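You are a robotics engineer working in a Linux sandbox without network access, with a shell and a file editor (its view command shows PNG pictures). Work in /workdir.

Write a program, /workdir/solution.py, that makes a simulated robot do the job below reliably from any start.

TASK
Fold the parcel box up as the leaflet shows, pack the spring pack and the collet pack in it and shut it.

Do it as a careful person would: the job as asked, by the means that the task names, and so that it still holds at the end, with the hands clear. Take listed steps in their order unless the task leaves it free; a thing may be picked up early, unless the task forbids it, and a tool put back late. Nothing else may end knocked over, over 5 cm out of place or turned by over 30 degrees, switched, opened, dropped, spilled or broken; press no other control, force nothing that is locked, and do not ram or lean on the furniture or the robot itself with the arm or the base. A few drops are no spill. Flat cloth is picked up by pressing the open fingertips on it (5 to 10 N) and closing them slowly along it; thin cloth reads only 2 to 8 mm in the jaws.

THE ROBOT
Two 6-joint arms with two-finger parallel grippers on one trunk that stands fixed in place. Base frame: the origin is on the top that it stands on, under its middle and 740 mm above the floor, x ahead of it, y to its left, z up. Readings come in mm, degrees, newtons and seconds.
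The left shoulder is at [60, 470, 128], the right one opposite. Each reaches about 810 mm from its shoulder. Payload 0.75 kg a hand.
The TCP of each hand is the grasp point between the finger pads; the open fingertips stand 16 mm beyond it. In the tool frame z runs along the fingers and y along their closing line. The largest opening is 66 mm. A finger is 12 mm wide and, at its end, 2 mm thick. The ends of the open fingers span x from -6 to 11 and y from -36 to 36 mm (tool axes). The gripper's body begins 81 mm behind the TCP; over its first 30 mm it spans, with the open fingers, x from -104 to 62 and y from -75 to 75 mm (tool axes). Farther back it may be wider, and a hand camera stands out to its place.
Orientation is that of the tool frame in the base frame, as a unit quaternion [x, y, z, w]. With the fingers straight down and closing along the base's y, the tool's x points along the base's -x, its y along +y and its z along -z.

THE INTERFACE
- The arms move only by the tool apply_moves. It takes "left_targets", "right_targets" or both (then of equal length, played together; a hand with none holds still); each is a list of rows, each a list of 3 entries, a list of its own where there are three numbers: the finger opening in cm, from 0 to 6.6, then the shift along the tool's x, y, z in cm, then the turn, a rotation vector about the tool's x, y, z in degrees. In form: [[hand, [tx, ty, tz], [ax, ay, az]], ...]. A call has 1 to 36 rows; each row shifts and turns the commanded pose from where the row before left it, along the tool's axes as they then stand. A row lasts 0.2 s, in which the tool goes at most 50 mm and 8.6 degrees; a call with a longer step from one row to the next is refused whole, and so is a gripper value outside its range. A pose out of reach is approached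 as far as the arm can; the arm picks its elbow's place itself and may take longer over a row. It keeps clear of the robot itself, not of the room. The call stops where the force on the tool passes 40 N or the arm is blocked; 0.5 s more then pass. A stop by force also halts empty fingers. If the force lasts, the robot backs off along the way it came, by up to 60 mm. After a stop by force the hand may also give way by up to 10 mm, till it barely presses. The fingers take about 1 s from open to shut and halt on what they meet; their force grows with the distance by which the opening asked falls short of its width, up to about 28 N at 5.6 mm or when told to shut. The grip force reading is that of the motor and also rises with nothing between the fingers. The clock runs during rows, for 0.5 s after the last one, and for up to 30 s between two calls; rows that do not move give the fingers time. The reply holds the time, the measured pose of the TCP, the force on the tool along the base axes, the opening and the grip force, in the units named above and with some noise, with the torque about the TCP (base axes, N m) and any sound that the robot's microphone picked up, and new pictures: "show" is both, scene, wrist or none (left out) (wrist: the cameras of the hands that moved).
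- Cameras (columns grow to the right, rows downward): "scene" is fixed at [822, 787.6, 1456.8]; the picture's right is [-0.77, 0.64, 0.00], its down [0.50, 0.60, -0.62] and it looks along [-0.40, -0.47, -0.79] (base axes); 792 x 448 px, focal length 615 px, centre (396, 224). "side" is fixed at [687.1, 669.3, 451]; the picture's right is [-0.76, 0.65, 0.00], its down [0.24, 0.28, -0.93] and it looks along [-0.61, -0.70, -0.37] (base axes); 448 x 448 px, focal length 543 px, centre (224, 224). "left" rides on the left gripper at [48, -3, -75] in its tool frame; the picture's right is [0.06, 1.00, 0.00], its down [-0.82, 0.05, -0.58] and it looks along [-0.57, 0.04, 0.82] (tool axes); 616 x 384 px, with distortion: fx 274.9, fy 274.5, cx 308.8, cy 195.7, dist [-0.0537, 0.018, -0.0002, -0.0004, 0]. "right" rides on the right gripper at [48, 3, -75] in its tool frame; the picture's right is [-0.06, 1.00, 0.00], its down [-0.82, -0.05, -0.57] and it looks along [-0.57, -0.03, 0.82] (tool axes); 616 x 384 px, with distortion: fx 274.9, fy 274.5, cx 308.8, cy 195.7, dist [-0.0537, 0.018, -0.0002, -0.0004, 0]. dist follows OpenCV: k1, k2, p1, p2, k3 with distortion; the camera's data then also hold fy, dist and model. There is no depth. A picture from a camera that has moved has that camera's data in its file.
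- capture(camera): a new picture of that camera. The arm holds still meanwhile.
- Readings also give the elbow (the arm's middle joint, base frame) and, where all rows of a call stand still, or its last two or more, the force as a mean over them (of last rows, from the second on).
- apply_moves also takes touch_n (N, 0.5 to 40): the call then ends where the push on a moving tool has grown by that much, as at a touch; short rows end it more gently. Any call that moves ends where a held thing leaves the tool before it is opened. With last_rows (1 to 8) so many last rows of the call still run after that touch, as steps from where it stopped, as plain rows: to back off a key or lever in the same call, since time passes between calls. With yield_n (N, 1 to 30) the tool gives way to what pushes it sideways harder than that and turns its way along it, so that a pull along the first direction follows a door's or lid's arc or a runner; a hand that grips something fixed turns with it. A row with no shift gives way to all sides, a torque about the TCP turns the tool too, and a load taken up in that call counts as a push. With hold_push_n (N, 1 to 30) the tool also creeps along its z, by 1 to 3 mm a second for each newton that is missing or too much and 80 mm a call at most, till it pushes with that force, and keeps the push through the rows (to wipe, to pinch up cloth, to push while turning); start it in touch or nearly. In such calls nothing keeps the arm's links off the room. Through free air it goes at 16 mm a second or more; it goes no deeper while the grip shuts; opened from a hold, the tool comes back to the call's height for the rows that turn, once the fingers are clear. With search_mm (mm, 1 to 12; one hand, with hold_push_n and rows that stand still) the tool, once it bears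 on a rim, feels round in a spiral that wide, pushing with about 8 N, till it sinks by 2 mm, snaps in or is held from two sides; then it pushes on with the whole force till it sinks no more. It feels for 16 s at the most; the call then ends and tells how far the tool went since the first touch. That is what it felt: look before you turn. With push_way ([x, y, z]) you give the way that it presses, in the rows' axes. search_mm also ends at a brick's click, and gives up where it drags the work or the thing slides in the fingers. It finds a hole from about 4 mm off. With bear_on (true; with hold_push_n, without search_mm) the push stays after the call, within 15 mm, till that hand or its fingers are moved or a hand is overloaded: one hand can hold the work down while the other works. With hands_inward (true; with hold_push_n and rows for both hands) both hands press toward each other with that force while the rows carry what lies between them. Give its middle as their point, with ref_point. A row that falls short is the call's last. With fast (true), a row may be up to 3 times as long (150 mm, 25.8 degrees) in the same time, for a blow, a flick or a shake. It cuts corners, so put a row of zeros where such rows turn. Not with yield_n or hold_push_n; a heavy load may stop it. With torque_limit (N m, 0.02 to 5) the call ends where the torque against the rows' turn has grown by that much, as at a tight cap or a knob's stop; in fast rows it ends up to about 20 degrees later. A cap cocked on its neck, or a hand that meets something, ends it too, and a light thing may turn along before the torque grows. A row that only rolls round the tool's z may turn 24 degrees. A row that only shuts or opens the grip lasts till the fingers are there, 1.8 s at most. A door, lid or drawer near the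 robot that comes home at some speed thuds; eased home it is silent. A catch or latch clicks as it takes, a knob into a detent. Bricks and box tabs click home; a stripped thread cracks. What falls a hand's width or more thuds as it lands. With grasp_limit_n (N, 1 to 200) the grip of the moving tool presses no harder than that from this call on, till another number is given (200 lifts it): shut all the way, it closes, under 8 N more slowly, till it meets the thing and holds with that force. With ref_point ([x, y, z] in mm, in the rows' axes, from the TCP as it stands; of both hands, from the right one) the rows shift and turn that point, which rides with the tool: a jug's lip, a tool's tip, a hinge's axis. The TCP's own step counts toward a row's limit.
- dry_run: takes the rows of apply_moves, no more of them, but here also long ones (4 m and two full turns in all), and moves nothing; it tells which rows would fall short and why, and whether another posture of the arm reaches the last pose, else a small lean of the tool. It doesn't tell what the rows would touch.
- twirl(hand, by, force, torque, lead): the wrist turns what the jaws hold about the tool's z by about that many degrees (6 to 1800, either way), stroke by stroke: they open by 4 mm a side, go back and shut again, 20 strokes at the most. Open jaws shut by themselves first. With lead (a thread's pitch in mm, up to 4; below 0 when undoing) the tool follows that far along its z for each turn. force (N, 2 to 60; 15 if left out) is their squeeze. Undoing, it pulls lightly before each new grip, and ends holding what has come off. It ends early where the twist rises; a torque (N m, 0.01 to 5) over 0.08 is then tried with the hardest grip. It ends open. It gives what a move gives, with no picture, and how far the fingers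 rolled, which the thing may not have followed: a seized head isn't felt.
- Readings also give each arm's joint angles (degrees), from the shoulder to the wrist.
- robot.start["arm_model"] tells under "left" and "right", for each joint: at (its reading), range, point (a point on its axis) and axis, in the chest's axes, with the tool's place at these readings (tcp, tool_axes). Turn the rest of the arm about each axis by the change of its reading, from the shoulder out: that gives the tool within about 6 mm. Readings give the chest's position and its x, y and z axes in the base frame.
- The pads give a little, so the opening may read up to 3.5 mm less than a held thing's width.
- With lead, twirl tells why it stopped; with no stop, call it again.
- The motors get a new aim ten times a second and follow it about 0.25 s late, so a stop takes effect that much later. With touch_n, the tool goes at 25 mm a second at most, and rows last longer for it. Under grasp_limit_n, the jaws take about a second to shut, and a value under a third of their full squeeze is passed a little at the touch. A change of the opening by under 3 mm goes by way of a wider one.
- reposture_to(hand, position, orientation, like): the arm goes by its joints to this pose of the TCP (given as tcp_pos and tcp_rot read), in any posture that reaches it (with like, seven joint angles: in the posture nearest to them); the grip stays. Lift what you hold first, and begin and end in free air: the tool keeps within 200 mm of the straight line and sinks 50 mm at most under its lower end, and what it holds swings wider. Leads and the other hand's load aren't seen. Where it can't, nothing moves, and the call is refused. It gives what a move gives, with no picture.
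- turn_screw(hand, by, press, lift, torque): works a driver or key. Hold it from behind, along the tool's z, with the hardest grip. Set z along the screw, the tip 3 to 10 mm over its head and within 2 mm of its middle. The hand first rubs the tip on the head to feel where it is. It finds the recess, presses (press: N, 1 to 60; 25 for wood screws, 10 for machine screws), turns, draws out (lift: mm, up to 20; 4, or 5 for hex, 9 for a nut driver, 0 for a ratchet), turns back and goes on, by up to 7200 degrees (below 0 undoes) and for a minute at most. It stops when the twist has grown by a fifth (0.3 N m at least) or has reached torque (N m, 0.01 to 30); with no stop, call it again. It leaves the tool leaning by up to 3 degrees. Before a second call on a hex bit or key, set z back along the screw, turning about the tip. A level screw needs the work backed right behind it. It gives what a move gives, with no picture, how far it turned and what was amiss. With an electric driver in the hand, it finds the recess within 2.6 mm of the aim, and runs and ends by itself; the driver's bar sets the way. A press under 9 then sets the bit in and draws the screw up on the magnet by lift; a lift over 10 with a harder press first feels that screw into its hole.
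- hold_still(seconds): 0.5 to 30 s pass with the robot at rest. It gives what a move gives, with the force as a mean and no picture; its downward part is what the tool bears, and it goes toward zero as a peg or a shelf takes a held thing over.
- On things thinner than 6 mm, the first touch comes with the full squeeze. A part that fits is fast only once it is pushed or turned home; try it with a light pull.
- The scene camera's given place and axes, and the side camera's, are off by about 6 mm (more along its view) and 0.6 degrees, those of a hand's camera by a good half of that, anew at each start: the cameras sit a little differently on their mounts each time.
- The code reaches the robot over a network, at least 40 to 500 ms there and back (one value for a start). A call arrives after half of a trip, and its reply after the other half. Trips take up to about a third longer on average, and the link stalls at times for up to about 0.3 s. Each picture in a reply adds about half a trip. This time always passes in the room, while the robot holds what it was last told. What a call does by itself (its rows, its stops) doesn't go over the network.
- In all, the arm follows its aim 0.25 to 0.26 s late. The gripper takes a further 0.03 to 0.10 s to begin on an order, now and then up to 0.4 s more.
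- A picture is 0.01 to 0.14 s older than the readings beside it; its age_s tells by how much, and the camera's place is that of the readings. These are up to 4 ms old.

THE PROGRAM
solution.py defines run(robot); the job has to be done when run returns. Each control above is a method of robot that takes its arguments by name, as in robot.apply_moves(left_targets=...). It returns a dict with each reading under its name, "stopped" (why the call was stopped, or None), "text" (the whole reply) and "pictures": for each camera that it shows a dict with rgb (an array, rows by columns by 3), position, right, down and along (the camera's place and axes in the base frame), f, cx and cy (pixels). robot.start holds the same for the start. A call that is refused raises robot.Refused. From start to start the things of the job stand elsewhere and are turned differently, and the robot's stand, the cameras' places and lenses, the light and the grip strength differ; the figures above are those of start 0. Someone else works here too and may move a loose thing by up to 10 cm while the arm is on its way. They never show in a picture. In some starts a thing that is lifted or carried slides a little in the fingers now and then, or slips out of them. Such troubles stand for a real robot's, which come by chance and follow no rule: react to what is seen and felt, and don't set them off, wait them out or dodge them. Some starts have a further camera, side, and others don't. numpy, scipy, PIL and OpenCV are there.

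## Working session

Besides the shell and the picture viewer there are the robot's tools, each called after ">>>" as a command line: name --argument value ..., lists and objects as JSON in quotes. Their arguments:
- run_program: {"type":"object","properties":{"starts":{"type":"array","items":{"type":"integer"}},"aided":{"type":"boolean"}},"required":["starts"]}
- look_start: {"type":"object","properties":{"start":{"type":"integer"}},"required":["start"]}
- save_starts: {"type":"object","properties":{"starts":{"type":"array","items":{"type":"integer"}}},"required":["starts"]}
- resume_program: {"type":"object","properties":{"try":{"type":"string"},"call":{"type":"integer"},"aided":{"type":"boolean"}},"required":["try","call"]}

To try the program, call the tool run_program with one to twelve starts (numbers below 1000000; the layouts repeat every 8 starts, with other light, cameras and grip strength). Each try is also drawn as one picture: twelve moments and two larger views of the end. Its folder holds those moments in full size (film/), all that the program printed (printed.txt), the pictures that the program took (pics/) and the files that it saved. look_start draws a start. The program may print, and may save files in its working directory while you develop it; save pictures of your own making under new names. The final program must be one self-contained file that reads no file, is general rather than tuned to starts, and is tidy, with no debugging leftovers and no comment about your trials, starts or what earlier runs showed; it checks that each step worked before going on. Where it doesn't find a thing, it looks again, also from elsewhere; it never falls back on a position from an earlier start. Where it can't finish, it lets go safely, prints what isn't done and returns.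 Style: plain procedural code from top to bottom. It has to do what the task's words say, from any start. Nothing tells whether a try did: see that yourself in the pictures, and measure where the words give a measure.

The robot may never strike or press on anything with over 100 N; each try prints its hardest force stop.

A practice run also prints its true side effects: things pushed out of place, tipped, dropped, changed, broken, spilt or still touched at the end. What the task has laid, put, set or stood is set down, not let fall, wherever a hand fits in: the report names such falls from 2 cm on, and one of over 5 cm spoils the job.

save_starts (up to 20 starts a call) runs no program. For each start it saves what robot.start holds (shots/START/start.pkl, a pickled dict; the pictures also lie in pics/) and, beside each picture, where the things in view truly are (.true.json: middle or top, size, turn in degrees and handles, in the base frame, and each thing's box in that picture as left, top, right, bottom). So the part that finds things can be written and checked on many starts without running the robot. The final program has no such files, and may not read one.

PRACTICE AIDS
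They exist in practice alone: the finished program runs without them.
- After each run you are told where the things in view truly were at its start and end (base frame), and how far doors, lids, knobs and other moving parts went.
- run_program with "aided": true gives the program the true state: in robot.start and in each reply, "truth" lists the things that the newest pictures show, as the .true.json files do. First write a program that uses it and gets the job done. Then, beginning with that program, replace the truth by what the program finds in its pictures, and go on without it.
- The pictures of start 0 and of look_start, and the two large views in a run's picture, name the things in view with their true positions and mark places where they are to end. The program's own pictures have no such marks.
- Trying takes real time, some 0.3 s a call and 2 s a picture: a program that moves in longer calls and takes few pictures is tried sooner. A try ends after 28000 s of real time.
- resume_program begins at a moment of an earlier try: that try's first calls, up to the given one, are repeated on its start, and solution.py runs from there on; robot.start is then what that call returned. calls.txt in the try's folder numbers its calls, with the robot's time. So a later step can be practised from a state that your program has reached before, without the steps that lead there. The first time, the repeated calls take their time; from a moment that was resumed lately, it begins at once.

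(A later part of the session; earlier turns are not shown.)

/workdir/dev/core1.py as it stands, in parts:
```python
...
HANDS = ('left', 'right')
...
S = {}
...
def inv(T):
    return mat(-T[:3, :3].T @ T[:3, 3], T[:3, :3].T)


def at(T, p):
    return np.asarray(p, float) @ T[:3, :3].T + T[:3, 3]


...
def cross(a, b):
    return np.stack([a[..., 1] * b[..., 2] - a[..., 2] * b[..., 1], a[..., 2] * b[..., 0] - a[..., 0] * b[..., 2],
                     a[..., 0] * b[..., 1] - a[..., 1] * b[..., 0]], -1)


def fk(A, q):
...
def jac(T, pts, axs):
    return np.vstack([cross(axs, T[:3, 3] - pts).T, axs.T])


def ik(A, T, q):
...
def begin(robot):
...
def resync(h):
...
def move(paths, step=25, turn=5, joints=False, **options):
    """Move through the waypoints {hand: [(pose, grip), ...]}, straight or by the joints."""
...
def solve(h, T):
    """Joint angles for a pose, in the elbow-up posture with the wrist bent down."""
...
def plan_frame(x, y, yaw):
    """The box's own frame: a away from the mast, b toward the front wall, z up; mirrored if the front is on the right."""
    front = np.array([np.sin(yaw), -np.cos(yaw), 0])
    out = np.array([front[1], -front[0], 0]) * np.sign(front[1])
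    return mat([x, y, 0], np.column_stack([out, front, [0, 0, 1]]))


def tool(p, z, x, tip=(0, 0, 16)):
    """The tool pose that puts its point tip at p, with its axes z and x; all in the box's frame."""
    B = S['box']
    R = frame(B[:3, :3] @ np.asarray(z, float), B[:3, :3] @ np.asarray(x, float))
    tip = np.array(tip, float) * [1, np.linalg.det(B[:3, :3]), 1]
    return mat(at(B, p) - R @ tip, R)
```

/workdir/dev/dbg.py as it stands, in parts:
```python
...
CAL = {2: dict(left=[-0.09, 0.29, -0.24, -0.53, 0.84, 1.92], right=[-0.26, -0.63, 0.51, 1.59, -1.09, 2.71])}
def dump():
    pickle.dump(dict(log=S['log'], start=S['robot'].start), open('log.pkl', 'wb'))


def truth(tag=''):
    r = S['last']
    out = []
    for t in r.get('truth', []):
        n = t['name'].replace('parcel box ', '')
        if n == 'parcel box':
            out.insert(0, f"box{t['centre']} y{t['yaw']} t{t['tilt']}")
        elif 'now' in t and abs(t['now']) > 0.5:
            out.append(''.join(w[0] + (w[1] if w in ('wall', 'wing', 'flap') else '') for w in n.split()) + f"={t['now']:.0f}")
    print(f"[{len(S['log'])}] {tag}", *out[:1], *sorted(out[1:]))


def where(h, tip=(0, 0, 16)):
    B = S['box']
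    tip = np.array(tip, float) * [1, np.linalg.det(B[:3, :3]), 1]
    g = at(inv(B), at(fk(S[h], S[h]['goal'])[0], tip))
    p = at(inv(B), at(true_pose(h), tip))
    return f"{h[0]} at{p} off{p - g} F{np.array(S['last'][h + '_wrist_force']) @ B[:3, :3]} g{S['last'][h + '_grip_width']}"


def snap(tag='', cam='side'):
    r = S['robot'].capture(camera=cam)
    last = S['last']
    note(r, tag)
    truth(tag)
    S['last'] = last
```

View /workdir/m.png

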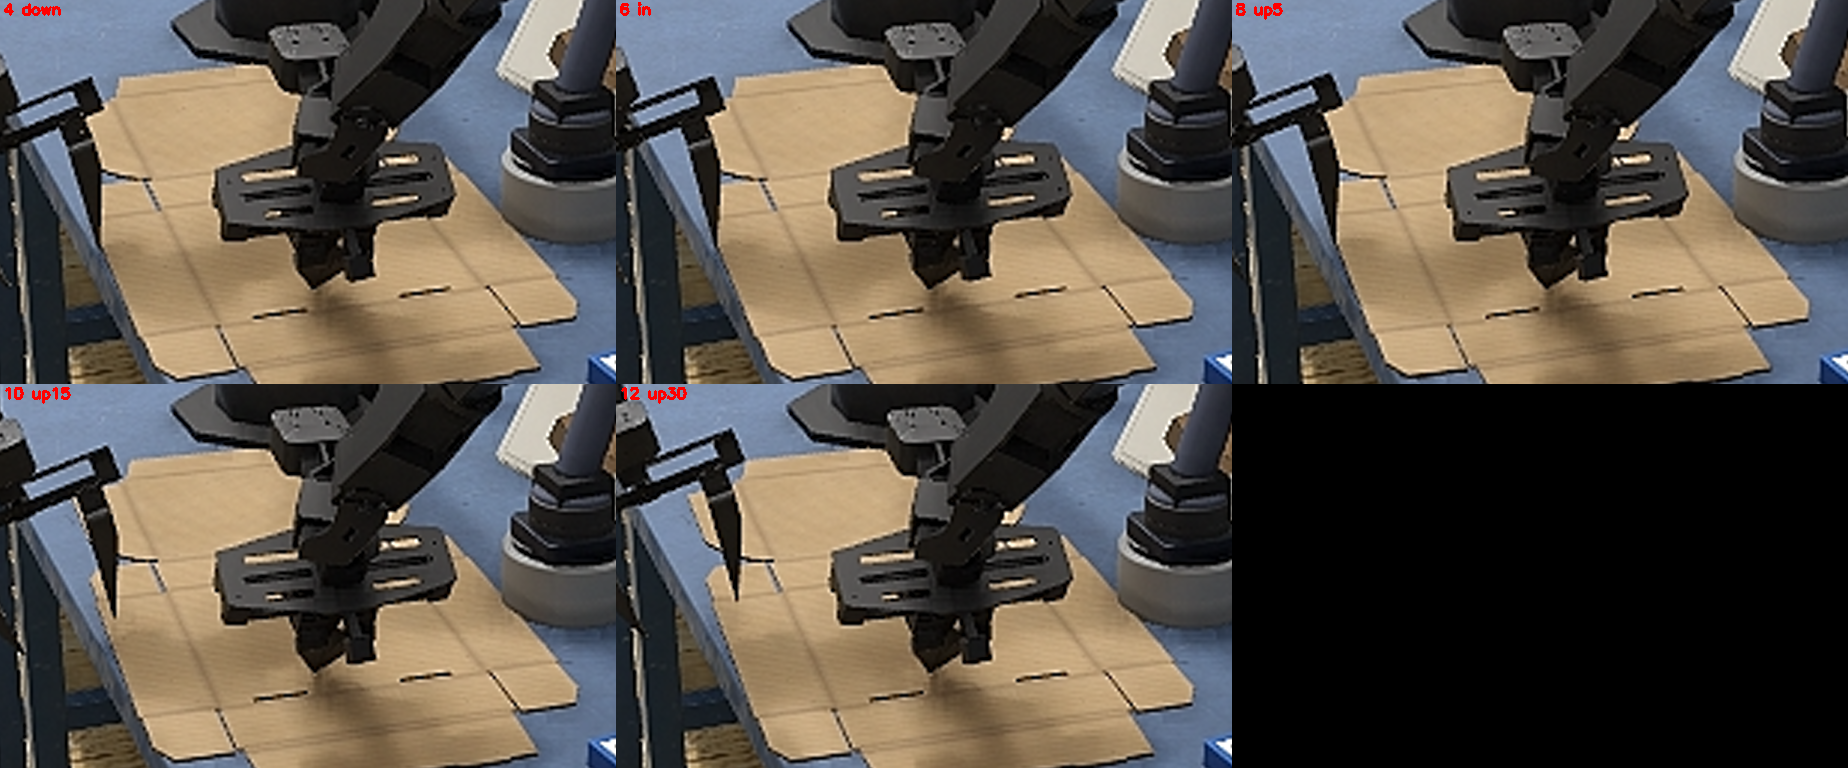

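```bash
cd /workdir; python3 - <<'E'
import sys; sys.path.insert(0,'dev')
from util import *
import core1 as c
np.set_printoptions(suppress=True,linewidth=200,precision=2)
L=pickle.load(open('runs/006_start2/log.pkl','rb'))
class R: start=L['start']
c.begin(R)
for i,h in ((1,'left'),(2,'left'),(4,'left'),(20,'left'),(34,'left'),(1,'right'),(2,'right'),(4,'right'),(6,'right'),(32,'right')):
    l=L['log'][i]; A=c.S[h]; q=l[h]['q']; qc,_=c.ik(A,l[h]['cmd'],q); F,p,a=c.fk(A,q); J=c.jac(F,p,a); J[:3]/=1000
    w=np.r_[l['r'][h+'_wrist_force'],l['r'][h+'_moment']]
    print(i,h,'dq',np.degrees(q-qc),'tau',J.T@w,'way',l[h]['way'], 'Jz',J[2])
E
```

```text
1 left dq [-0.09  0.01 -0.17  0.22  0.23 -0.24] tau [-0.31 -1.4  -1.21  0.08 -0.16 -0.01] way [ 1.  1.  1.  1. -1. -1.] Jz [-0.   -0.44 -0.31  0.04 -0.05 -0.  ]
2 left dq [ 0.07 -1.94 -0.53  0.68  0.04 -0.23] tau [ -0.1  -10.19  -4.83   0.59   0.13   0.02] way [ 1.  1.  1.  1. -1. -1.] Jz [-0.   -0.44 -0.31  0.04 -0.04 -0.  ]
4 left dq [ 0.08 -1.93 -0.55  0.65  0.04 -0.2 ] tau [ 0.15 -9.16 -4.2   0.62  0.19  0.09] way [ 1.  1.  1.  1. -1. -1.] Jz [-0.   -0.44 -0.31  0.04 -0.04 -0.  ]
20 left dq [ 0.27 -1.87 -0.65  0.5   0.01 -0.05] tau [ 0.3  -8.98 -4.17  0.57  0.15  0.04] way [ 1.  1.  1.  1. -1. -1.] Jz [-0.   -0.45 -0.31  0.04 -0.04 -0.  ]
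34 left dq [ 0.25 -1.8  -0.76  0.42  0.05  0.03] tau [-0.04 -9.4  -5.25  0.63 -0.31  0.03] way [ 1.  1.  1.  1. -1. -1.] Jz [-0.   -0.45 -0.31  0.04 -0.04 -0.  ]
1 right dq [ 0.42  0.17  0.13 -0.25  0.08  0.35] tau [ 0.54 -1.1  -0.09  0.2   0.61 -0.01] way [-1.    1.    0.77  1.   -1.   -1.  ] Jz [ 0.   -0.5  -0.28  0.08  0.01 -0.  ]
2 right dq [ 0.15 -0.44 -0.17  0.    1.   -0.41] tau [ 0.76 -5.    0.8   0.31  3.04 -0.11] way [-1.  1.  1.  1. -1. -1.] Jz [ 0.   -0.5  -0.27  0.08  0.01 -0.  ]
4 right dq [-1.11  2.12 -0.44  0.17 -0.43 -0.76] tau [-3.21 -1.54 -4.51  0.05 -2.7  -0.02] way [ 1.   -1.    1.    1.   -1.   -0.02] Jz [ 0.   -0.5  -0.28  0.08  0.01 -0.  ]
6 right dq [-1.05  2.73  0.36  0.28 -0.83 -0.82] tau [-2.46  1.91 -0.61 -0.67 -1.7  -0.02] way [ 1.  -1.  -0.7 -1.   1.   1. ] Jz [ 0.   -0.49 -0.27  0.08  0.01 -0.  ]
32 right dq [-0.64  0.19 -0.42 -0.14  0.2  -0.08] tau [-2.41 -6.18 -4.15  0.07 -0.7   0.04] way [ 1.  1.  1.  1. -1. -1.] Jz [ 0.   -0.45 -0.27  0.07  0.   -0.  ]
```

```bash
cd /workdir; cat >> dev/core1.py <<'E'


def pressed(h, T, force):
    """The aim that makes a hand which is stopped at pose T push with this force (N, in the box's frame)."""
    q = solve(h, T)
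    F, pts, axs = fk(S[h], q)
    arms = cross(axs, at(F, [0, 0, 16]) - pts) / 1000
    return fk(S[h], q + arms @ (S['box'][:3, :3] @ np.asarray(force, float)) / [140, 260, 450, 60, 180, 20])[0]
E
cat > dev/exp2.py <<'E'


def run(robot):
    begin(robot)
    for h in HANDS:
        S[h]['off'] = np.radians(CAL[2][h]); resync(h)
    S['box'] = plan_frame(190.2, -6.1, np.radians(176.66))
    F, K = 'left', 'right'
    P = (7, -33, 16)
    try:
        hold = lambda z: tool([20, 60, z], [0, -.6, -1], [0, 1, 0], (7, 0, 16))
        def tip(r, th, lean=.3):
            th = np.radians(th)
            return tool([91.2 + r * np.cos(th), -50, 1.5 + r * np.sin(th)], [-lean, .45, -1], [0, -1, 0], P)
        print(at(inv(S['box']), at(tip(60, 0), [0, 0, 16])))
        move({K: [(tip(90, 60), 66)], F: [(hold(80), 0)]}, joints=True, free=HANDS)
        move({K: [(tip(59, 12), 66)], F: [(hold(15), 0)]}, free=HANDS)
        print(where(F, (7, 0, 16)), where(K, P))
        move({K: [(tip(59, 2), 66), (tip(59, -3), 66)], F: [(hold(3), 0), (pressed(F, hold(3), [0, 0, -15]), 0)]}, step=8)
        print(where(F, (7, 0, 16)), where(K, P)); snap('down')
        move({K: [(tip(47, -3), 66)]}, step=5)
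        print(where(F, (7, 0, 16)), where(K, P)); snap('in')
        for th in (5, 15, 30):
            move({K: [(tip(47, th), 66)]}, step=4)
            print(where(K, P)); snap(f'up{th}')
        move({K: [(tip(44, 45), 66)]}, step=4); print(where(K, P)); snap('45')
        move({K: [(tip(44, 10), 66)]}, step=6); print(where(K, P)); snap('back')
        for top in (70, 90, 110, 130, 150):
            move({K: [(tip(44, t), 66) for t in range(20, top + 1, 10)]}, step=8); print(where(K, P)); snap(f'fold{top}')
            move({K: [(tip(44, t), 66) for t in range(top, 9, -10)]}, step=8); snap('back')
        robot.hold_still(seconds=20); snap('later')
    finally:
        dump()
E
cat dev/core1.py dev/dbg.py dev/exp2.py > solution.py
```

```text
(no output)
```

>>> run_program --starts '[2]' --aided true

```text
start 2: the program ran to its end; ended at 68 s after 38 calls; force stops 0; side effects: spares parcel is still touched; picture: runs/007_start2/film.png
truly, at the start (base frame, mm): parcel box middle [190.0, -6.0, 2.0], turned 177.0 degrees; spring pack middle [42.0, 240.0, 9.0], turned -176.0 degrees; parcel box inside top [190.0, -8.0, 3.0], turned 177.0 degrees; collet pack middle [198.0, 307.0, 9.0], turned -153.0 degrees; parcel box left lid wing middle [284.0, -257.0, 2.0], turned to 0.0 degrees (shut 90.0, open 0.0); parcel box lid flap middle [170.0, -360.0, 2.0], turned to 0.0 degrees (shut 90.0, open 0.0); parcel box inner wall middle [201.0, 176.0, 2.0], turned to -0.0 degrees (shut 90.0, open 0.0); parcel box lid middle [176.0, -247.0, 2.0], turned to 0.0 degrees (shut 90.0, open 0.0); parcel box wall top middle [199.0, 147.0, 2.0], turned to -0.0 degrees (shut 90.0, open 0.0); parcel box left front ear middle [315.0, 110.0, 2.0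], turned to -0.0 degrees (shut 90.0, open 0.0); parcel box front wall middle [197.0, 117.0, 2.0], turned to -0.0 degrees (shut 90.0, open 0.0); parcel box left back ear middle [301.0, -135.0, 2.0], turned to 0.0 degrees (shut 90.0, open 0.0); parcel box right front ear middle [79.0, 123.0, 2.0], turned to -0.0 degrees (shut 90.0, open 0.0); parcel box right lid wing middle [68.0, -244.0, 2.0], turned to 0.0 degrees (shut 90.0, open 0.0)
truly, at the end (base frame, mm): parcel box middle [189.0, -6.0, 2.0], turned 176.0 degrees; spring pack middle [42.0, 240.0, 9.0], turned -176.0 degrees; parcel box inside top [189.0, -8.0, 3.0], turned 176.0 degrees; collet pack middle [198.0, 307.0, 9.0], turned -153.0 degrees; parcel box left side middle [307.0, -14.0, 2.0], turned to 1.2 degrees (shut 90.0, open 0.0); parcel box front wall middle [197.0, 117.0, 2.0], turned to 0.0 degrees (shut 90.0, open 0.0); parcel box left back ear middle [299.0, -136.0, 2.0], turned to -0.0 degrees (shut 90.0, open 0.0); parcel box wall top middle [199.0, 147.0, 2.0], turned to -0.0 degrees (shut 90.0, open 0.0); parcel box left front ear middle [315.0, 109.0, 2.0], turned to 0.0 degrees (shut 90.0, open 0.0); parcel box inner wall middle [201.0, 176.0, 2.0], turned to -0.0 degrees (shut 90.0, open 0.0); parcel box back wall middle [181.0, -129.0, 2.0], turned to 0.0 degrees (shut 90.0, open 0.0); parcel box right front ear middle [79.0, 124.0, 2.0], turned to 0.0 degrees (shut 90.0, open 0.0); parcel box right side middle [71.0, 2.0, 2.0], turned to 0.0 degrees (shut 90.0, open 0.0); parcel box left lid wing middle [281.0, -257.0, 2.0], turned to 0.0 degrees (shut 90.0, open 0.0); parcel box lid middle [174.0, -247.0, 2.0], turned to -0.0 degrees (shut 90.0, open 0.0); parcel box right back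 ear middle [64.0, -121.0, 2.0], turned to 0.0 degrees (shut 90.0, open 0.0)
truly, parts that move: parcel box left lid wing turns from 90 (shut) to 0 (open) degrees: 0 at the start, 0 to 0 on the way, 0 at the end; parcel box lid flap turns from 90 (shut) to 0 (open) degrees: 0 at the start, 0 to 0 on the way, 0 at the end; parcel box inner wall turns from 90 (shut) to 0 (open) degrees: -0 at the start, -0 to -0 on the way, -0 at the end; parcel box lid turns from 90 (shut) to 0 (open) degrees: 0 at the start, 0 to 0 on the way, -0 at the end; parcel box wall top turns from 90 (shut) to 0 (open) degrees: -0 at the start, -0 to -0 on the way, -0 at the end; parcel box left front ear turns from 90 (shut) to 0 (open) degrees: -0 at the start, -0 to -0 on the way, 0 at the end; parcel box front wall turns from 90 (shut) to 0 (open) degrees: -0 at the start, -0 to -0 on the way, 0 at the end; parcel box left back ear turns from 90 (shut) to 0 (open) degrees: 0 at the start, 0 to 0 on the way, -0 at the end
[120.4 -43.6  13.6]
l at[20.1 60.8 15. ] off[ 0.1  0.8 -0. ] F[ 1.3 -0.3  3.6] g0.0 r at[147.5 -49.6  13.2] off[-1.4  0.4 -0.5] F[-0.1  1.   3.5] g66.1
l at[19.2 59.1  3.5] off[ 3.4 -8.4 15.4] F[-0.4 -0.2 16.8] g0.0 r at[151.  -49.9   3. ] off[0.9 0.1 4.6] F[-2.1 -3.1 10.2] g65.1
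[4] down box[190.0, -6.0, 2.0] y177.0 t0
l at[19.3 59.2  3.5] off[ 3.4 -8.4 15.4] F[-1.9  1.1 17.8] g0.0 r at[145.4 -50.5   2.9] off[ 7.3 -0.5  3.8] F[ 8.9  7.4 -1.6] g65.9
[6] in box[190.0, -6.0, 2.0] y177.0 t0
r at[144.2 -51.9   5.6] off[ 6.2 -1.9 -0. ] F[ 4.  -0.2 -5.7] g65.9
[8] up5 box[189.0, -6.0, 2.0] y176.0 t0 ls=2
r at[138.5 -50.1  13. ] off[ 1.9 -0.  -0.7] F[-0.4 -0.5 -5.3] g65.9
[10] up15 box[189.0, -6.0, 2.0] y176.0 t0 ls=1
r at[134.2 -49.6  25.3] off[2.3 0.4 0.3] F[ 4.1  5.3 -3.3] g65.9
[12] up30 box[189.0, -6.0, 2.0] y176.0 t0 ls=1
r at[123.9 -50.7  33. ] off[ 1.6 -0.7  0.4] F[ 6.   6.8 -2.6] g65.9
[14] 45 box[189.0, -6.0, 2.0] y176.0 t0 ls=1
r at[135.4 -50.1   9.3] off[ 0.9 -0.1  0.1] F[-4.7 -6.4  2.3] g65.9
[16] back box[189.0, -6.0, 2.0] y176.0 t0 ls=1
r at[108.6 -50.9  42.4] off[ 2.4 -0.9 -0.4] F[ 6.4  7.  -2.3] g65.9
[18] fold70 box[189.0, -6.0, 2.0] y176.0 t0 ls=1
[20] back box[189.0, -6.0, 2.0] y176.0 t0 ls=1
r at[ 94.  -50.4  44.9] off[ 2.8 -0.4 -0.6] F[ 4.5  6.7 -1.7] g65.9
[22] fold90 box[189.0, -6.0, 2.0] y176.0 t0 ls=1
[24] back box[189.0, -6.0, 2.0] y176.0 t0 ls=1
r at[ 78.9 -50.1  42.8] off[ 2.7 -0.1 -0.1] F[ 5.5  8.1 -1.4] g65.9
[26] fold110 box[189.0, -6.0, 2.0] y176.0 t0 ls=1
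[28] back box[189.0, -6.0, 2.0] y176.0 t0 ls=1
r at[ 65.3 -50.7  34.6] off[ 2.4 -0.7 -0.6] F[ 4.2  7.7 -2.6] g65.9
[30] fold130 box[189.0, -6.0, 2.0] y176.0 t0 ls=1
[32] back box[189.0, -6.0, 2.0] y176.0 t0 ls=1
r at[ 54.9 -50.4  24. ] off[ 1.8 -0.4  0.5] F[1.3 0.2 3.7] g65.9
[34] fold150 box[189.0, -6.0, 2.0] y176.0 t0 ls=1
[36] back box[189.0, -6.0, 2.0] y176.0 t0 ls=1
[37] later box[189.0, -6.0, 2.0] y176.0 t0 ls=1
```

```bash
cd /workdir; cat > dev/exp2.py <<'E'


def run(robot):
    begin(robot)
    for h in HANDS:
        S[h]['off'] = np.radians(CAL[2][h]); resync(h)
    S['box'] = plan_frame(190.2, -6.1, np.radians(176.66))
    F, K = 'left', 'right'
    P = (3, -33, 16)
    try:
        hold = lambda z: tool([0, 70, z], [0, -.6, -1], [0, 1, 0], (7, 0, 16))
        def tip(r, th, lean=.15):
            th = np.radians(th)
            return tool([91.2 + r * np.cos(th), -75, 1.5 + r * np.sin(th)], [-lean, 0, -1], [0, -1, 0], P)
        move({K: [(tip(90, 60), 66)], F: [(hold(80), 0)]}, joints=True, free=HANDS)
        move({K: [(tip(58, 12), 66)], F: [(hold(15), 0)]}, free=HANDS)
        move({F: [(hold(3), 0), (pressed(F, hold(3), [0, 0, -18]), 0)]}, step=8)
        for lean, r in ((.12, 47), (.12, 43), (.4, 47), (.8, 47)):
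            move({K: [(tip(65, 25, lean), 66), (tip(58, 10, lean), 66), (tip(58, 0, lean), 66), (tip(58, -3, lean), 66)]}, step=8)
            print(where(K, P))
            move({K: [(tip(r, -3, lean), 66)]}, step=5)
            print(where(K, P))
            move({K: [(tip(r, t, lean), 66) for t in (5, 12, 20, 30)]}, step=10)
            print(where(K, P)); snap(f'{lean} {r}')
            ls = [t['now'] for t in S['log'][-1]['r']['truth'] if t['name'].endswith('left side')][0]
            if ls > 15: break
        move({K: [(tip(65, 30), 66), (tip(65, 0), 66)]}, step=6); snap('off')
        move({K: [(tip(44, 0), 66)]}, step=6); print(where(K, P)); snap('under')
        for top in (50, 70, 90, 110, 130, 150):
            move({K: [(tip(44, t, .3), 66) for t in range(20, top + 1, 10)]}, step=8); print(where(K, P)); snap(f'fold{top}')
            move({K: [(tip(44, t, .3), 66) for t in range(top, 9, -10)]}, step=8); snap('back')
        robot.hold_still(seconds=20); snap('later')
    finally:
        dump()
E
cat dev/core1.py dev/dbg.py dev/exp2.py > solution.py
```

```text
(no output)
```

>>> run_program --starts '[2]' --aided true

```text
start 2: the program ran to its end; ended at 90 s after 49 calls; force stops 0; side effects: spares parcel is still touched; picture: runs/008_start2/film.png
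truly, at the start (base frame, mm): parcel box middle [190.0, -6.0, 2.0], turned 177.0 degrees; spring pack middle [42.0, 240.0, 9.0], turned -176.0 degrees; parcel box inside top [190.0, -8.0, 3.0], turned 177.0 degrees; collet pack middle [198.0, 307.0, 9.0], turned -153.0 degrees; parcel box left lid wing middle [284.0, -257.0, 2.0], turned to 0.0 degrees (shut 90.0, open 0.0); parcel box lid flap middle [170.0, -360.0, 2.0], turned to 0.0 degrees (shut 90.0, open 0.0); parcel box inner wall middle [201.0, 176.0, 2.0], turned to -0.0 degrees (shut 90.0, open 0.0); parcel box lid middle [176.0, -247.0, 2.0], turned to 0.0 degrees (shut 90.0, open 0.0); parcel box wall top middle [199.0, 147.0, 2.0], turned to -0.0 degrees (shut 90.0, open 0.0); parcel box left front ear middle [315.0, 110.0, 2.0], turned to -0.0 degrees (shut 90.0, open 0.0); parcel box front wall middle [197.0, 117.0, 2.0], turned to -0.0 degrees (shut 90.0, open 0.0); parcel box left back ear middle [301.0, -135.0, 2.0], turned to 0.0 degrees (shut 90.0, open 0.0); parcel box right front ear middle [79.0, 123.0, 2.0], turned to -0.0 degrees (shut 90.0, open 0.0); parcel box right lid wing middle [68.0, -244.0, 2.0], turned to 0.0 degrees (shut 90.0, open 0.0)
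truly, at the end (base frame, mm): parcel box middle [186.0, -6.0, 2.0], turned 175.0 degrees; spring pack middle [42.0, 240.0, 9.0], turned -176.0 degrees; parcel box inside top [186.0, -8.0, 3.0], turned 175.0 degrees; collet pack middle [198.0, 307.0, 9.0], turned -153.0 degrees; parcel box front wall middle [197.0, 117.0, 2.0], turned to 0.1 degrees (shut 90.0, open 0.0); parcel box left back ear middle [292.0, -139.0, 2.0], turned to 0.0 degrees (shut 90.0, open 0.0); parcel box left side middle [304.0, -17.0, 2.0], turned to 0.0 degrees (shut 90.0, open 0.0); parcel box wall top middle [200.0, 146.0, 2.0], turned to -0.0 degrees (shut 90.0, open 0.0); parcel box inner wall middle [203.0, 176.0, 2.0], turned to -0.0 degrees (shut 90.0, open 0.0); parcel box left front ear middle [315.0, 105.0, 2.0], turned to 0.0 degrees (shut 90.0, open 0.0); parcel box back wall middle [175.0, -129.0, 2.0], turned to 0.0 degrees (shut 90.0, open 0.0); parcel box right front ear middle [80.0, 127.0, 2.0], turned to 0.1 degrees (shut 90.0, open 0.0); parcel box right side middle [68.0, 5.0, 2.0], turned to 0.0 degrees (shut 90.0, open 0.0); parcel box left lid wing middle [271.0, -260.0, 2.0], turned to 0.0 degrees (shut 90.0, open 0.0); parcel box lid middle [164.0, -246.0, 2.0], turned to -0.0 degrees (shut 90.0, open 0.0); parcel box right lid wing middle [56.0, -240.0, 2.0], turned to 0.0 degrees (shut 90.0, open 0.0)
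truly, parts that move: parcel box left lid wing turns from 90 (shut) to 0 (open) degrees: 0 at the start, 0 to 0 on the way, 0 at the end; parcel box lid flap turns from 90 (shut) to 0 (open) degrees: 0 at the start, 0 to 0 on the way, 0 at the end; parcel box inner wall turns from 90 (shut) to 0 (open) degrees: -0 at the start, -0 to -0 on the way, -0 at the end; parcel box lid turns from 90 (shut) to 0 (open) degrees: 0 at the start, 0 to 0 on the way, -0 at the end; parcel box wall top turns from 90 (shut) to 0 (open) degrees: -0 at the start, -0 to -0 on the way, -0 at the end; parcel box left front ear turns from 90 (shut) to 0 (open) degrees: -0 at the start, -0 to -0 on the way, 0 at the end; parcel box front wall turns from 90 (shut) to 0 (open) degrees: -0 at the start, -0 to 0.1 on the way, 0.1 at the end; parcel box left back ear turns from 90 (shut) to 0 (open) degrees: 0 at the start, 0 to 0 on the way, 0 at the end
r at[150.7 -75.4   1.5] off[ 1.6 -0.4  3. ] F[-0.1 -1.2 12.8] g65.6
r at[145.4 -75.8   1.7] off[ 7.2 -0.8  2.7] F[10.6  8.6 -2.4] g66.0
r at[133.3 -75.5  25. ] off[ 1.4 -0.5  0. ] F[ 0.6  0.8 -5.5] g66.0
[7] 0.12 47 box[189.0, -6.0, 2.0] y176.0 t0
r at[150.3 -75.8   1.7] off[ 1.2 -0.8  3.2] F[ 0.  -2.1 11. ] g65.7
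r at[142.2 -76.7   1.7] off[ 8.  -1.7  2.5] F[10.   8.3 -1.5] g65.9
r at[129.6 -75.4  23.8] off[ 1.2 -0.4  0.8] F[ 0.3  0.  -5.5] g65.9
[11] 0.12 43 box[186.0, -6.0, 2.0] y175.0 t0
r at[150.9 -75.4   2.3] off[ 1.8 -0.4  3.8] F[ 2.1  0.8 11.4] g65.0
r at[144.  -75.7   2.4] off[ 5.9 -0.7  3.4] F[ 9.3  7.8 -0.2] g66.0
r at[132.7 -75.8  25. ] off[ 0.8 -0.8 -0. ] F[ 3.3  2.8 -4.9] g66.0
[15] 0.4 47 box[186.0, -6.0, 2.0] y175.0 t0
r at[150.4 -75.6   3.2] off[ 1.2 -0.6  4.8] F[ 0.6 -0.1 10.1] g64.9
r at[145.  -76.3   3.5] off[ 6.9 -1.3  4.4] F[10.3  7.6  0.6] g66.1
r at[133.  -76.4  24.5] off[ 1.1 -1.4 -0.5] F[ 5.4  6.4 -2.4] g66.1
[19] 0.8 47 box[186.0, -6.0, 2.0] y175.0 t0
[21] off box[186.0, -6.0, 2.0] y175.0 t0
r at[156.  -76.4   1.1] off[20.8 -1.4 -0.4] F[25.1 19.1 -9.5] g66.2
[23] under box[186.0, -6.0, 2.0] y175.0 t0
r at[120.5 -76.1  34.5] off[ 1.  -1.1 -0.7] F[ 5.4  7.8 -2.7] g66.1
[25] fold50 box[186.0, -6.0, 2.0] y175.0 t0
[27] back box[186.0, -6.0, 2.0] y175.0 t0
r at[107.9 -76.2  43.1] off[ 1.6 -1.2  0.2] F[ 5.6  8.3 -1.3] g66.1
[29] fold70 box[186.0, -6.0, 2.0] y175.0 t0
[31] back box[186.0, -6.0, 2.0] y175.0 t0
r at[ 92.5 -76.3  44.8] off[ 1.3 -1.3 -0.7] F[5.8 9.6 0. ] g66.1
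[33] fold90 box[186.0, -6.0, 2.0] y175.0 t0
[35] back box[186.0, -6.0, 2.0] y175.0 t0
r at[ 77.8 -76.6  42.7] off[ 1.7 -1.6 -0.1] F[ 6.1  9.2 -1.8] g66.1
[37] fold110 box[186.0, -6.0, 2.0] y175.0 t0
[39] back box[186.0, -6.0, 2.0] y175.0 t0
r at[ 64.3 -76.7  34.9] off[ 1.3 -1.7 -0.3] F[ 3.7  9.4 -2.1] g66.1
[41] fold130 box[186.0, -6.0, 2.0] y175.0 t0
[43] back box[186.0, -6.0, 2.0] y175.0 t0
r at[ 54.3 -76.7  24. ] off[ 1.2 -1.7  0.5] F[1.5 1.5 1.7] g66.1
[45] fold150 box[186.0, -6.0, 2.0] y175.0 t0
[47] back box[186.0, -6.0, 2.0] y175.0 t0
[48] later box[186.0, -6.0, 2.0] y175.0 t0
```

```bash
cd /workdir; sed -i "s/f\"={t\['now'\]:.0f}\"/f\"={t['now']:.1f}\"/; s/abs(t\['now'\]) > 0.5/abs(t['now']) > 0.25/" dev/dbg.py
cat > dev/exp2.py <<'E'


def run(robot):
    begin(robot)
    for h in HANDS:
        S[h]['off'] = np.radians(CAL[2][h]); resync(h)
    S['box'] = plan_frame(190.2, -6.1, np.radians(176.66))
    F, K = 'left', 'right'
    P = (3, -33, 16)
    try:
        hold = lambda z: tool([0, 70, z], [0, -.6, -1], [0, 1, 0], (7, 0, 16))
        def tip(a, z, lean=.15):
            return tool([a, -75, z], [-lean, 0, -1], [0, -1, 0], P)
        move({K: [(tip(140, 80), 66)], F: [(hold(80), 0)]}, joints=True, free=HANDS)
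        move({K: [(tip(148, 12), 66)], F: [(hold(15), 0)]}, free=HANDS)
        move({F: [(hold(3), 0), (pressed(F, hold(3), [0, 0, -25]), 0)]}, step=8)
        move({K: [(tip(148, 1), 66), (tip(148, -1), 66)]}, step=8)
        print(where(K, P))
        move({K: [(pressed(K, tip(144.3, 1), [-7, 0, -1]), 66)]}, step=5)
        print(where(K, P)); snap('in', K)
        for z in (2, 3, 4, 5, 6, 8, 10, 13):
            move({K: [(pressed(K, tip(144.3, z), [-7, 0, 0]), 66)]}, step=5)
            print(where(K, P)); snap(f'z{z}', K)
    finally:
        dump()
E
cat dev/core1.py dev/dbg.py dev/exp2.py > solution.py
```

```text
(no output)
```

>>> run_program --starts '[2]' --aided true

```text
start 2: the program ran to its end; ended at 20 s after 22 calls; force stops 0; side effects: spares parcel is still touched; picture: runs/009_start2/film.png
truly, at the start (base frame, mm): parcel box middle [190.0, -6.0, 2.0], turned 177.0 degrees; spring pack middle [42.0, 240.0, 9.0], turned -176.0 degrees; parcel box inside top [190.0, -8.0, 3.0], turned 177.0 degrees; collet pack middle [198.0, 307.0, 9.0], turned -153.0 degrees; parcel box left lid wing middle [284.0, -257.0, 2.0], turned to 0.0 degrees (shut 90.0, open 0.0); parcel box lid flap middle [170.0, -360.0, 2.0], turned to 0.0 degrees (shut 90.0, open 0.0); parcel box inner wall middle [201.0, 176.0, 2.0], turned to -0.0 degrees (shut 90.0, open 0.0); parcel box lid middle [176.0, -247.0, 2.0], turned to 0.0 degrees (shut 90.0, open 0.0); parcel box wall top middle [199.0, 147.0, 2.0], turned to -0.0 degrees (shut 90.0, open 0.0); parcel box left front ear middle [315.0, 110.0, 2.0], turned to -0.0 degrees (shut 90.0, open 0.0); parcel box front wall middle [197.0, 117.0, 2.0], turned to -0.0 degrees (shut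 90.0, open 0.0); parcel box left back ear middle [301.0, -135.0, 2.0], turned to 0.0 degrees (shut 90.0, open 0.0); parcel box right front ear middle [79.0, 123.0, 2.0], turned to -0.0 degrees (shut 90.0, open 0.0); parcel box right lid wing middle [68.0, -244.0, 2.0], turned to 0.0 degrees (shut 90.0, open 0.0)
truly, at the end (base frame, mm): parcel box middle [188.0, -6.0, 2.0], turned 176.0 degrees; spring pack middle [42.0, 240.0, 9.0], turned -176.0 degrees; parcel box inside top [188.0, -7.0, 3.0], turned 176.0 degrees; collet pack middle [198.0, 307.0, 9.0], turned -153.0 degrees; parcel box front wall middle [197.0, 117.0, 2.0], turned to 0.0 degrees (shut 90.0, open 0.0); parcel box left back ear middle [297.0, -136.0, 5.0], turned to 0.0 degrees (shut 90.0, open 0.0); parcel box left side middle [306.0, -14.0, 5.0], turned to 8.5 degrees (shut 90.0, open 0.0); parcel box wall top middle [199.0, 147.0, 2.0], turned to -0.0 degrees (shut 90.0, open 0.0); parcel box inner wall middle [201.0, 176.0, 2.0], turned to -0.0 degrees (shut 90.0, open 0.0); parcel box back wall middle [180.0, -129.0, 2.0], turned to -0.0 degrees (shut 90.0, open 0.0); parcel box left front ear middle [314.0, 108.0, 5.0], turned to 0.0 degrees (shut 90.0, open 0.0); parcel box right front ear middle [79.0, 125.0, 2.0], turned to 0.0 degrees (shut 90.0, open 0.0); parcel box right side middle [70.0, 3.0, 2.0], turned to 0.0 degrees (shut 90.0, open 0.0); parcel box left lid wing middle [279.0, -258.0, 2.0], turned to 0.0 degrees (shut 90.0, open 0.0); parcel box lid middle [171.0, -246.0, 2.0], turned to -0.0 degrees (shut 90.0, open 0.0); parcel box right back ear middle [62.0, -120.0, 2.0], turned to 0.0 degrees (shut 90.0, open 0.0)
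truly, parts that move: parcel box left lid wing turns from 90 (shut) to 0 (open) degrees: 0 at the start, 0 to 0 on the way, 0 at the end; parcel box lid flap turns from 90 (shut) to 0 (open) degrees: 0 at the start, 0 to 0 on the way, 0 at the end; parcel box inner wall turns from 90 (shut) to 0 (open) degrees: -0 at the start, -0 to -0 on the way, -0 at the end; parcel box lid turns from 90 (shut) to 0 (open) degrees: 0 at the start, 0 to 0 on the way, -0 at the end; parcel box wall top turns from 90 (shut) to 0 (open) degrees: -0 at the start, -0 to -0 on the way, -0 at the end; parcel box left front ear turns from 90 (shut) to 0 (open) degrees: -0 at the start, -0 to -0 on the way, 0 at the end; parcel box front wall turns from 90 (shut) to 0 (open) degrees: -0 at the start, -0 to -0 on the way, 0 at the end; parcel box left back ear turns from 90 (shut) to 0 (open) degrees: 0 at the start, 0 to 0 on the way, 0 at the end
r at[148.1 -75.    1.7] off[0.1 0.  2.7] F[-0.5  0.1 11.9] g65.6
r at[144.4 -74.7   1.5] off[12.6 -4.1  3. ] F[12.3  6.2 -3.2] g66.1
[6] in box[190.0, -6.0, 2.0] y177.0 t0
r at[143.9 -75.3   1.6] off[11.9 -5.1  1.2] F[ 9.3  3.  -4.8] g66.1
[8] z2 box[189.0, -6.0, 2.0] y176.0 t0
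r at[143.3 -75.6   2.1] off[11.4 -5.4  0.6] F[11.3  4.4 -4.4] g66.1
[10] z3 box[189.0, -6.0, 2.0] y176.0 t0 ls=0.7
r at[143.2 -75.8   2.6] off[11.3 -5.6  0.2] F[ 7.3 -0.9 -5.5] g66.1
[12] z4 box[189.0, -6.0, 2.0] y176.0 t0 ls=1.2
r at[143.1 -75.8   3.4] off[11.1 -5.7 -0.1] F[ 7.2 -0.4 -4.6] g66.1
[14] z5 box[189.0, -6.0, 2.0] y176.0 t0 ls=2.1
r at[143.  -75.7   3.8] off[11.  -5.6 -0.7] F[ 7.9 -1.4 -6.2] g66.1
[16] z6 box[189.0, -6.0, 2.0] y176.0 t0 ls=2.6
r at[142.8 -75.6   5. ] off[10.8 -5.5 -1.5] F[ 7.1 -1.2 -7.2] g66.1
[18] z8 box[189.0, -6.0, 2.0] y176.0 t0 ls=3.9
r at[142.1 -76.1   6.7] off[10.2 -6.  -1.8] F[ 6.4 -0.6 -7.3] g66.1
[20] z10 box[188.0, -6.0, 2.0] y176.0 t0 ls=5.6
r at[141.7 -76.1   9.2] off[ 9.7 -6.  -2.3] F[ 5.1 -2.4 -6.8] g66.1
[22] z13 box[188.0, -6.0, 2.0] y176.0 t0 ls=8.4
```

```bash
cd /workdir; python3 - <<'E'
import pickle,numpy as np,cv2,glob
L=pickle.load(open(sorted(glob.glob('runs/*'))[-1]+'/log.pkl','rb'))
ims=[cv2.resize(l['r']['pictures']['right']['rgb'][::-1,::-1,::-1][190:310,340:470],None,fx=3,fy=3,interpolation=cv2.INTER_CUBIC) for l in L['log'] if l['r'].get('pictures')][:8]
cv2.imwrite('m.png',np.vstack([np.hstack(ims[i:i+4]) for i in (0,4)]))
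E
```

```text
(no output)
```

View /workdir/m.png

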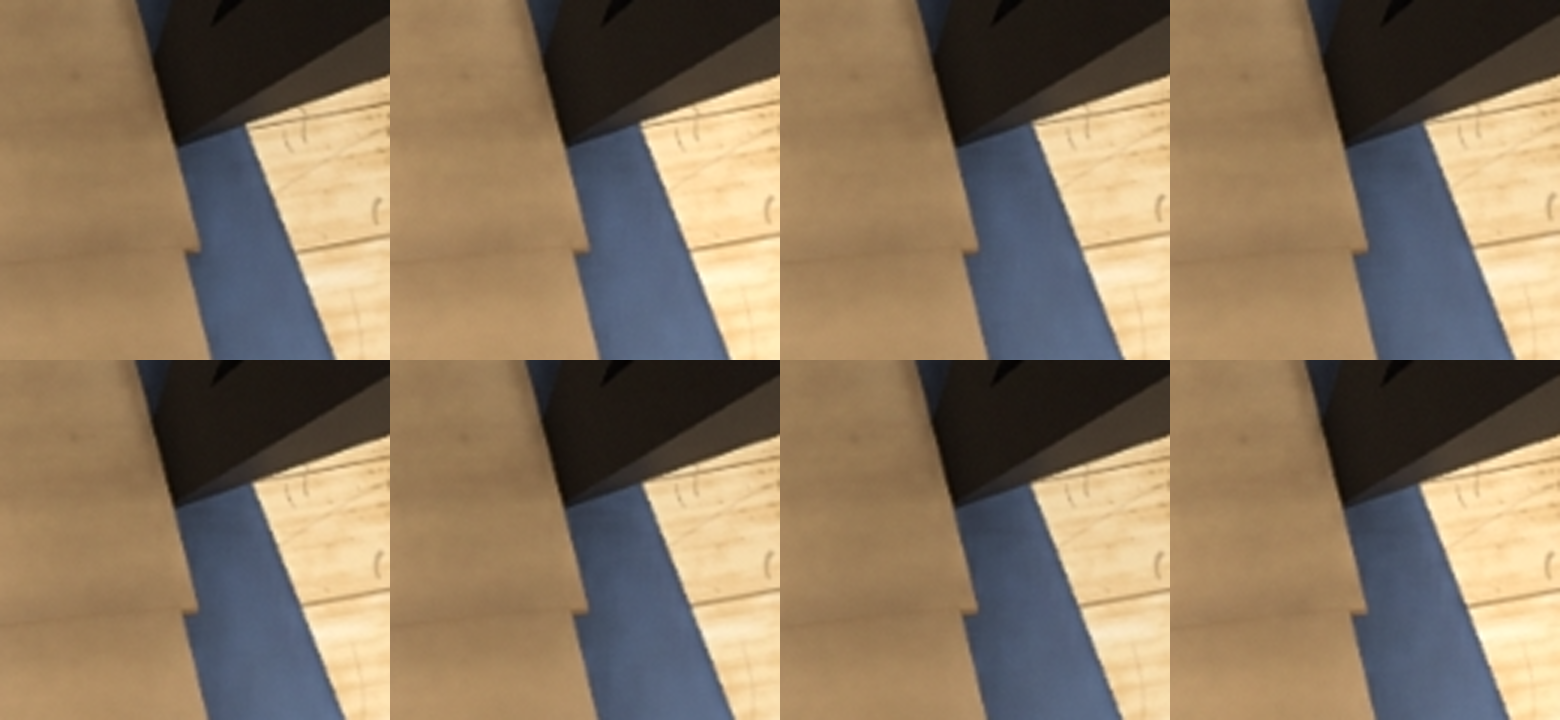

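```bash
cd /workdir; cat > dev/exp2.py <<'E'


def run(robot):
    begin(robot)
    for h in HANDS:
        S[h]['off'] = np.radians(CAL[2][h]); resync(h)
    S['box'] = plan_frame(190.2, -6.1, np.radians(176.66))
    F, K = 'left', 'right'
    P = (3, -33, 16)
    try:
        hold = lambda z: tool([-20, 20, z], [.2, -.9, -1], [0, 1, 0], (7, 0, 16))
        def tip(r, th, lean=.15, f=0):
            th = np.radians(th)
            T = tool([91.2 + r * np.cos(th), -60, 1.5 + r * np.sin(th)], [-lean, 0, -1], [0, -1, 0], P)
            return pressed(K, T, [-f * np.cos(th), 0, -f * np.sin(th) * .5]) if f else T
        move({K: [(tip(90, 60), 66)], F: [(hold(80), 0)]}, joints=True, free=HANDS)
        move({K: [(tip(58, 12), 66)], F: [(hold(15), 0)]}, free=HANDS)
        move({F: [(hold(3), 0), (pressed(F, hold(3), [0, 0, -25]), 0)]}, step=8)
        move({K: [(tip(57, 0), 66), (tip(57, -2), 66)]}, step=8)
        move({K: [(tip(53, t, f=8), 66) for t in (0, 0, 4, 8, 13, 19, 25, 30)]}, step=5)
        print(where(K, P)); snap('30')
        move({K: [(tip(58, 30), 66), (tip(60, 10), 66)]}, step=6); snap('off')
        move({K: [(tip(57, 2), 66), (tip(44, 2), 66)]}, step=6); print(where(K, P)); snap('under')
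        for top in (50, 70, 90, 110, 130, 150):
            move({K: [(tip(44, t, .3), 66) for t in range(20, top + 1, 10)]}, step=8); print(where(K, P)); snap(f'fold{top}')
            move({K: [(tip(44, t, .3), 66) for t in range(top, 9, -10)]}, step=8); print(where(K, P)); snap('back')
        robot.hold_still(seconds=20); snap('later')
    finally:
        dump()
E
cat dev/core1.py dev/dbg.py dev/exp2.py > solution.py
```

```text
(no output)
```

>>> run_program --starts '[2]' --aided true

```text
start 2: the program ran to its end; ended at 72 s after 36 calls; force stops 0; side effects: spares parcel is still touched; picture: runs/010_start2/film.png
truly, at the start (base frame, mm): parcel box middle [190.0, -6.0, 2.0], turned 177.0 degrees; spring pack middle [42.0, 240.0, 9.0], turned -176.0 degrees; parcel box inside top [190.0, -8.0, 3.0], turned 177.0 degrees; collet pack middle [198.0, 307.0, 9.0], turned -153.0 degrees; parcel box left lid wing middle [284.0, -257.0, 2.0], turned to 0.0 degrees (shut 90.0, open 0.0); parcel box lid flap middle [170.0, -360.0, 2.0], turned to 0.0 degrees (shut 90.0, open 0.0); parcel box inner wall middle [201.0, 176.0, 2.0], turned to -0.0 degrees (shut 90.0, open 0.0); parcel box lid middle [176.0, -247.0, 2.0], turned to 0.0 degrees (shut 90.0, open 0.0); parcel box wall top middle [199.0, 147.0, 2.0], turned to -0.0 degrees (shut 90.0, open 0.0); parcel box left front ear middle [315.0, 110.0, 2.0], turned to -0.0 degrees (shut 90.0, open 0.0); parcel box front wall middle [197.0, 117.0, 2.0], turned to -0.0 degrees (shut 90.0, open 0.0); parcel box left back ear middle [301.0, -135.0, 2.0], turned to 0.0 degrees (shut 90.0, open 0.0); parcel box right front ear middle [79.0, 123.0, 2.0], turned to -0.0 degrees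 (shut 90.0, open 0.0); parcel box right lid wing middle [68.0, -244.0, 2.0], turned to 0.0 degrees (shut 90.0, open 0.0)
truly, at the end (base frame, mm): parcel box middle [189.0, -7.0, 2.0], turned 176.0 degrees; spring pack middle [42.0, 240.0, 9.0], turned -176.0 degrees; parcel box inside top [189.0, -8.0, 3.0], turned 176.0 degrees; collet pack middle [198.0, 307.0, 9.0], turned -153.0 degrees; parcel box left side middle [307.0, -15.0, 2.0], turned to 0.4 degrees (shut 90.0, open 0.0); parcel box left back ear middle [299.0, -137.0, 2.0], turned to 0.0 degrees (shut 90.0, open 0.0); parcel box right side middle [71.0, 2.0, 2.0], turned to 0.1 degrees (shut 90.0, open 0.0); parcel box front wall middle [198.0, 116.0, 2.0], turned to 0.0 degrees (shut 90.0, open 0.0); parcel box wall top middle [200.0, 146.0, 2.0], turned to -0.0 degrees (shut 90.0, open 0.0); parcel box back wall middle [181.0, -129.0, 2.0], turned to 0.0 degrees (shut 90.0, open 0.0); parcel box right front ear middle [80.0, 124.0, 2.0], turned to 0.0 degrees (shut 90.0, open 0.0); parcel box inner wall middle [202.0, 176.0, 2.0], turned to -0.0 degrees (shut 90.0, open 0.0); parcel box left front ear middle [315.0, 108.0, 2.0], turned to -0.0 degrees (shut 90.0, open 0.0); parcel box left lid wing middle [280.0, -258.0, 2.0], turned to -0.0 degrees (shut 90.0, open 0.0); parcel box lid middle [173.0, -247.0, 2.0], turned to -0.0 degrees (shut 90.0, open 0.0); parcel box right lid wing middle [65.0, -243.0, 2.0], turned to 0.0 degrees (shut 90.0, open 0.0)
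truly, parts that move: parcel box left lid wing turns from 90 (shut) to 0 (open) degrees: 0 at the start, 0 to 0 on the way, -0 at the end; parcel box lid flap turns from 90 (shut) to 0 (open) degrees: 0 at the start, 0 to 0 on the way, 0 at the end; parcel box inner wall turns from 90 (shut) to 0 (open) degrees: -0 at the start, -0 to -0 on the way, -0 at the end; parcel box lid turns from 90 (shut) to 0 (open) degrees: 0 at the start, 0 to 0 on the way, -0 at the end; parcel box wall top turns from 90 (shut) to 0 (open) degrees: -0 at the start, -0 to -0 on the way, -0 at the end; parcel box left front ear turns from 90 (shut) to 0 (open) degrees: -0 at the start, -0 to -0 on the way, -0 at the end; parcel box front wall turns from 90 (shut) to 0 (open) degrees: -0 at the start, -0 to -0 on the way, 0 at the end; parcel box left back ear turns from 90 (shut) to 0 (open) degrees: 0 at the start, 0 to 0 on the way, 0 at the end
r at[126.7 -54.1  27.7] off[2.8 1.5 2.9] F[ 3.9  6.4 -3.2] g66.2
[6] 30 box[189.0, -7.0, 2.0] y176.0 t0
[8] off box[189.0, -7.0, 2.0] y176.0 t0
r at[143.5 -62.4   5.1] off[ 8.4 -2.4  2. ] F[ 9.9  8.2 -1.3] g66.2
[10] under box[189.0, -7.0, 2.0] y176.0 t0 ls=1.0
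r at[121.  -61.5  35.7] off[ 1.5 -1.5  0.5] F[ 5.4  8.7 -1.8] g66.2
[12] fold50 box[189.0, -7.0, 2.0] y176.0 t0 ls=0.3
r at[135.1 -60.5  10.7] off[ 0.6 -0.5  1.6] F[-1.5 -1.9  2.8] g66.2
[14] back box[189.0, -7.0, 2.0] y176.0 t0 ls=0.3
r at[108.  -60.5  43. ] off[ 1.8 -0.5  0.2] F[ 5.7  7.7 -2.1] g66.2
[16] fold70 box[189.0, -7.0, 2.0] y176.0 t0 ls=0.3
r at[136.6 -59.2  11.5] off[2.1 0.8 2.3] F[0.4 1.6 2.5] g66.2
[18] back box[189.0, -7.0, 2.0] y176.0 t0 ls=0.3
r at[ 92.  -60.3  46.2] off[ 0.8 -0.3  0.7] F[ 5.2 10.1 -1.6] g66.2
[20] fold90 box[189.0, -7.0, 2.0] y176.0 t0 ls=0.3
r at[136.1 -58.9  11.8] off[1.6 1.1 2.7] F[-0.5  0.6  2.9] g66.2
[22] back box[189.0, -7.0, 2.0] y176.0 t0 ls=0.3
r at[ 77.4 -60.7  44. ] off[ 1.3 -0.7  1.2] F[ 4.8 10.6 -1.6] g66.2
[24] fold110 box[189.0, -7.0, 2.0] y176.0 t0 ls=0.3
r at[136.1 -59.4  11.5] off[1.6 0.6 2.4] F[ 0.3 -0.7  3.3] g66.2
[26] back box[189.0, -7.0, 2.0] y176.0 t0 ls=0.3
r at[ 64.2 -60.3  36.7] off[ 1.2 -0.3  1.5] F[ 4.9  8.3 -0.1] g66.2
[28] fold130 box[189.0, -7.0, 2.0] y176.0 t0 ls=0.4
r at[137.1 -58.9  10.8] off[2.5 1.1 1.6] F[-1.7  0.   2.9] g66.2
[30] back box[189.0, -7.0, 2.0] y176.0 t0 ls=0.4
r at[ 54.3 -60.2  26.4] off[ 1.2 -0.2  2.9] F[1.4 1.2 3.1] g66.2
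[32] fold150 box[189.0, -7.0, 2.0] y176.0 t0 ls=0.4
r at[136.1 -59.4  11.1] off[1.5 0.6 2. ] F[-0.7  0.3  1.8] g66.2
[34] back box[189.0, -7.0, 2.0] y176.0 t0 ls=0.4
[35] later box[189.0, -7.0, 2.0] y176.0 t0 ls=0.4
```

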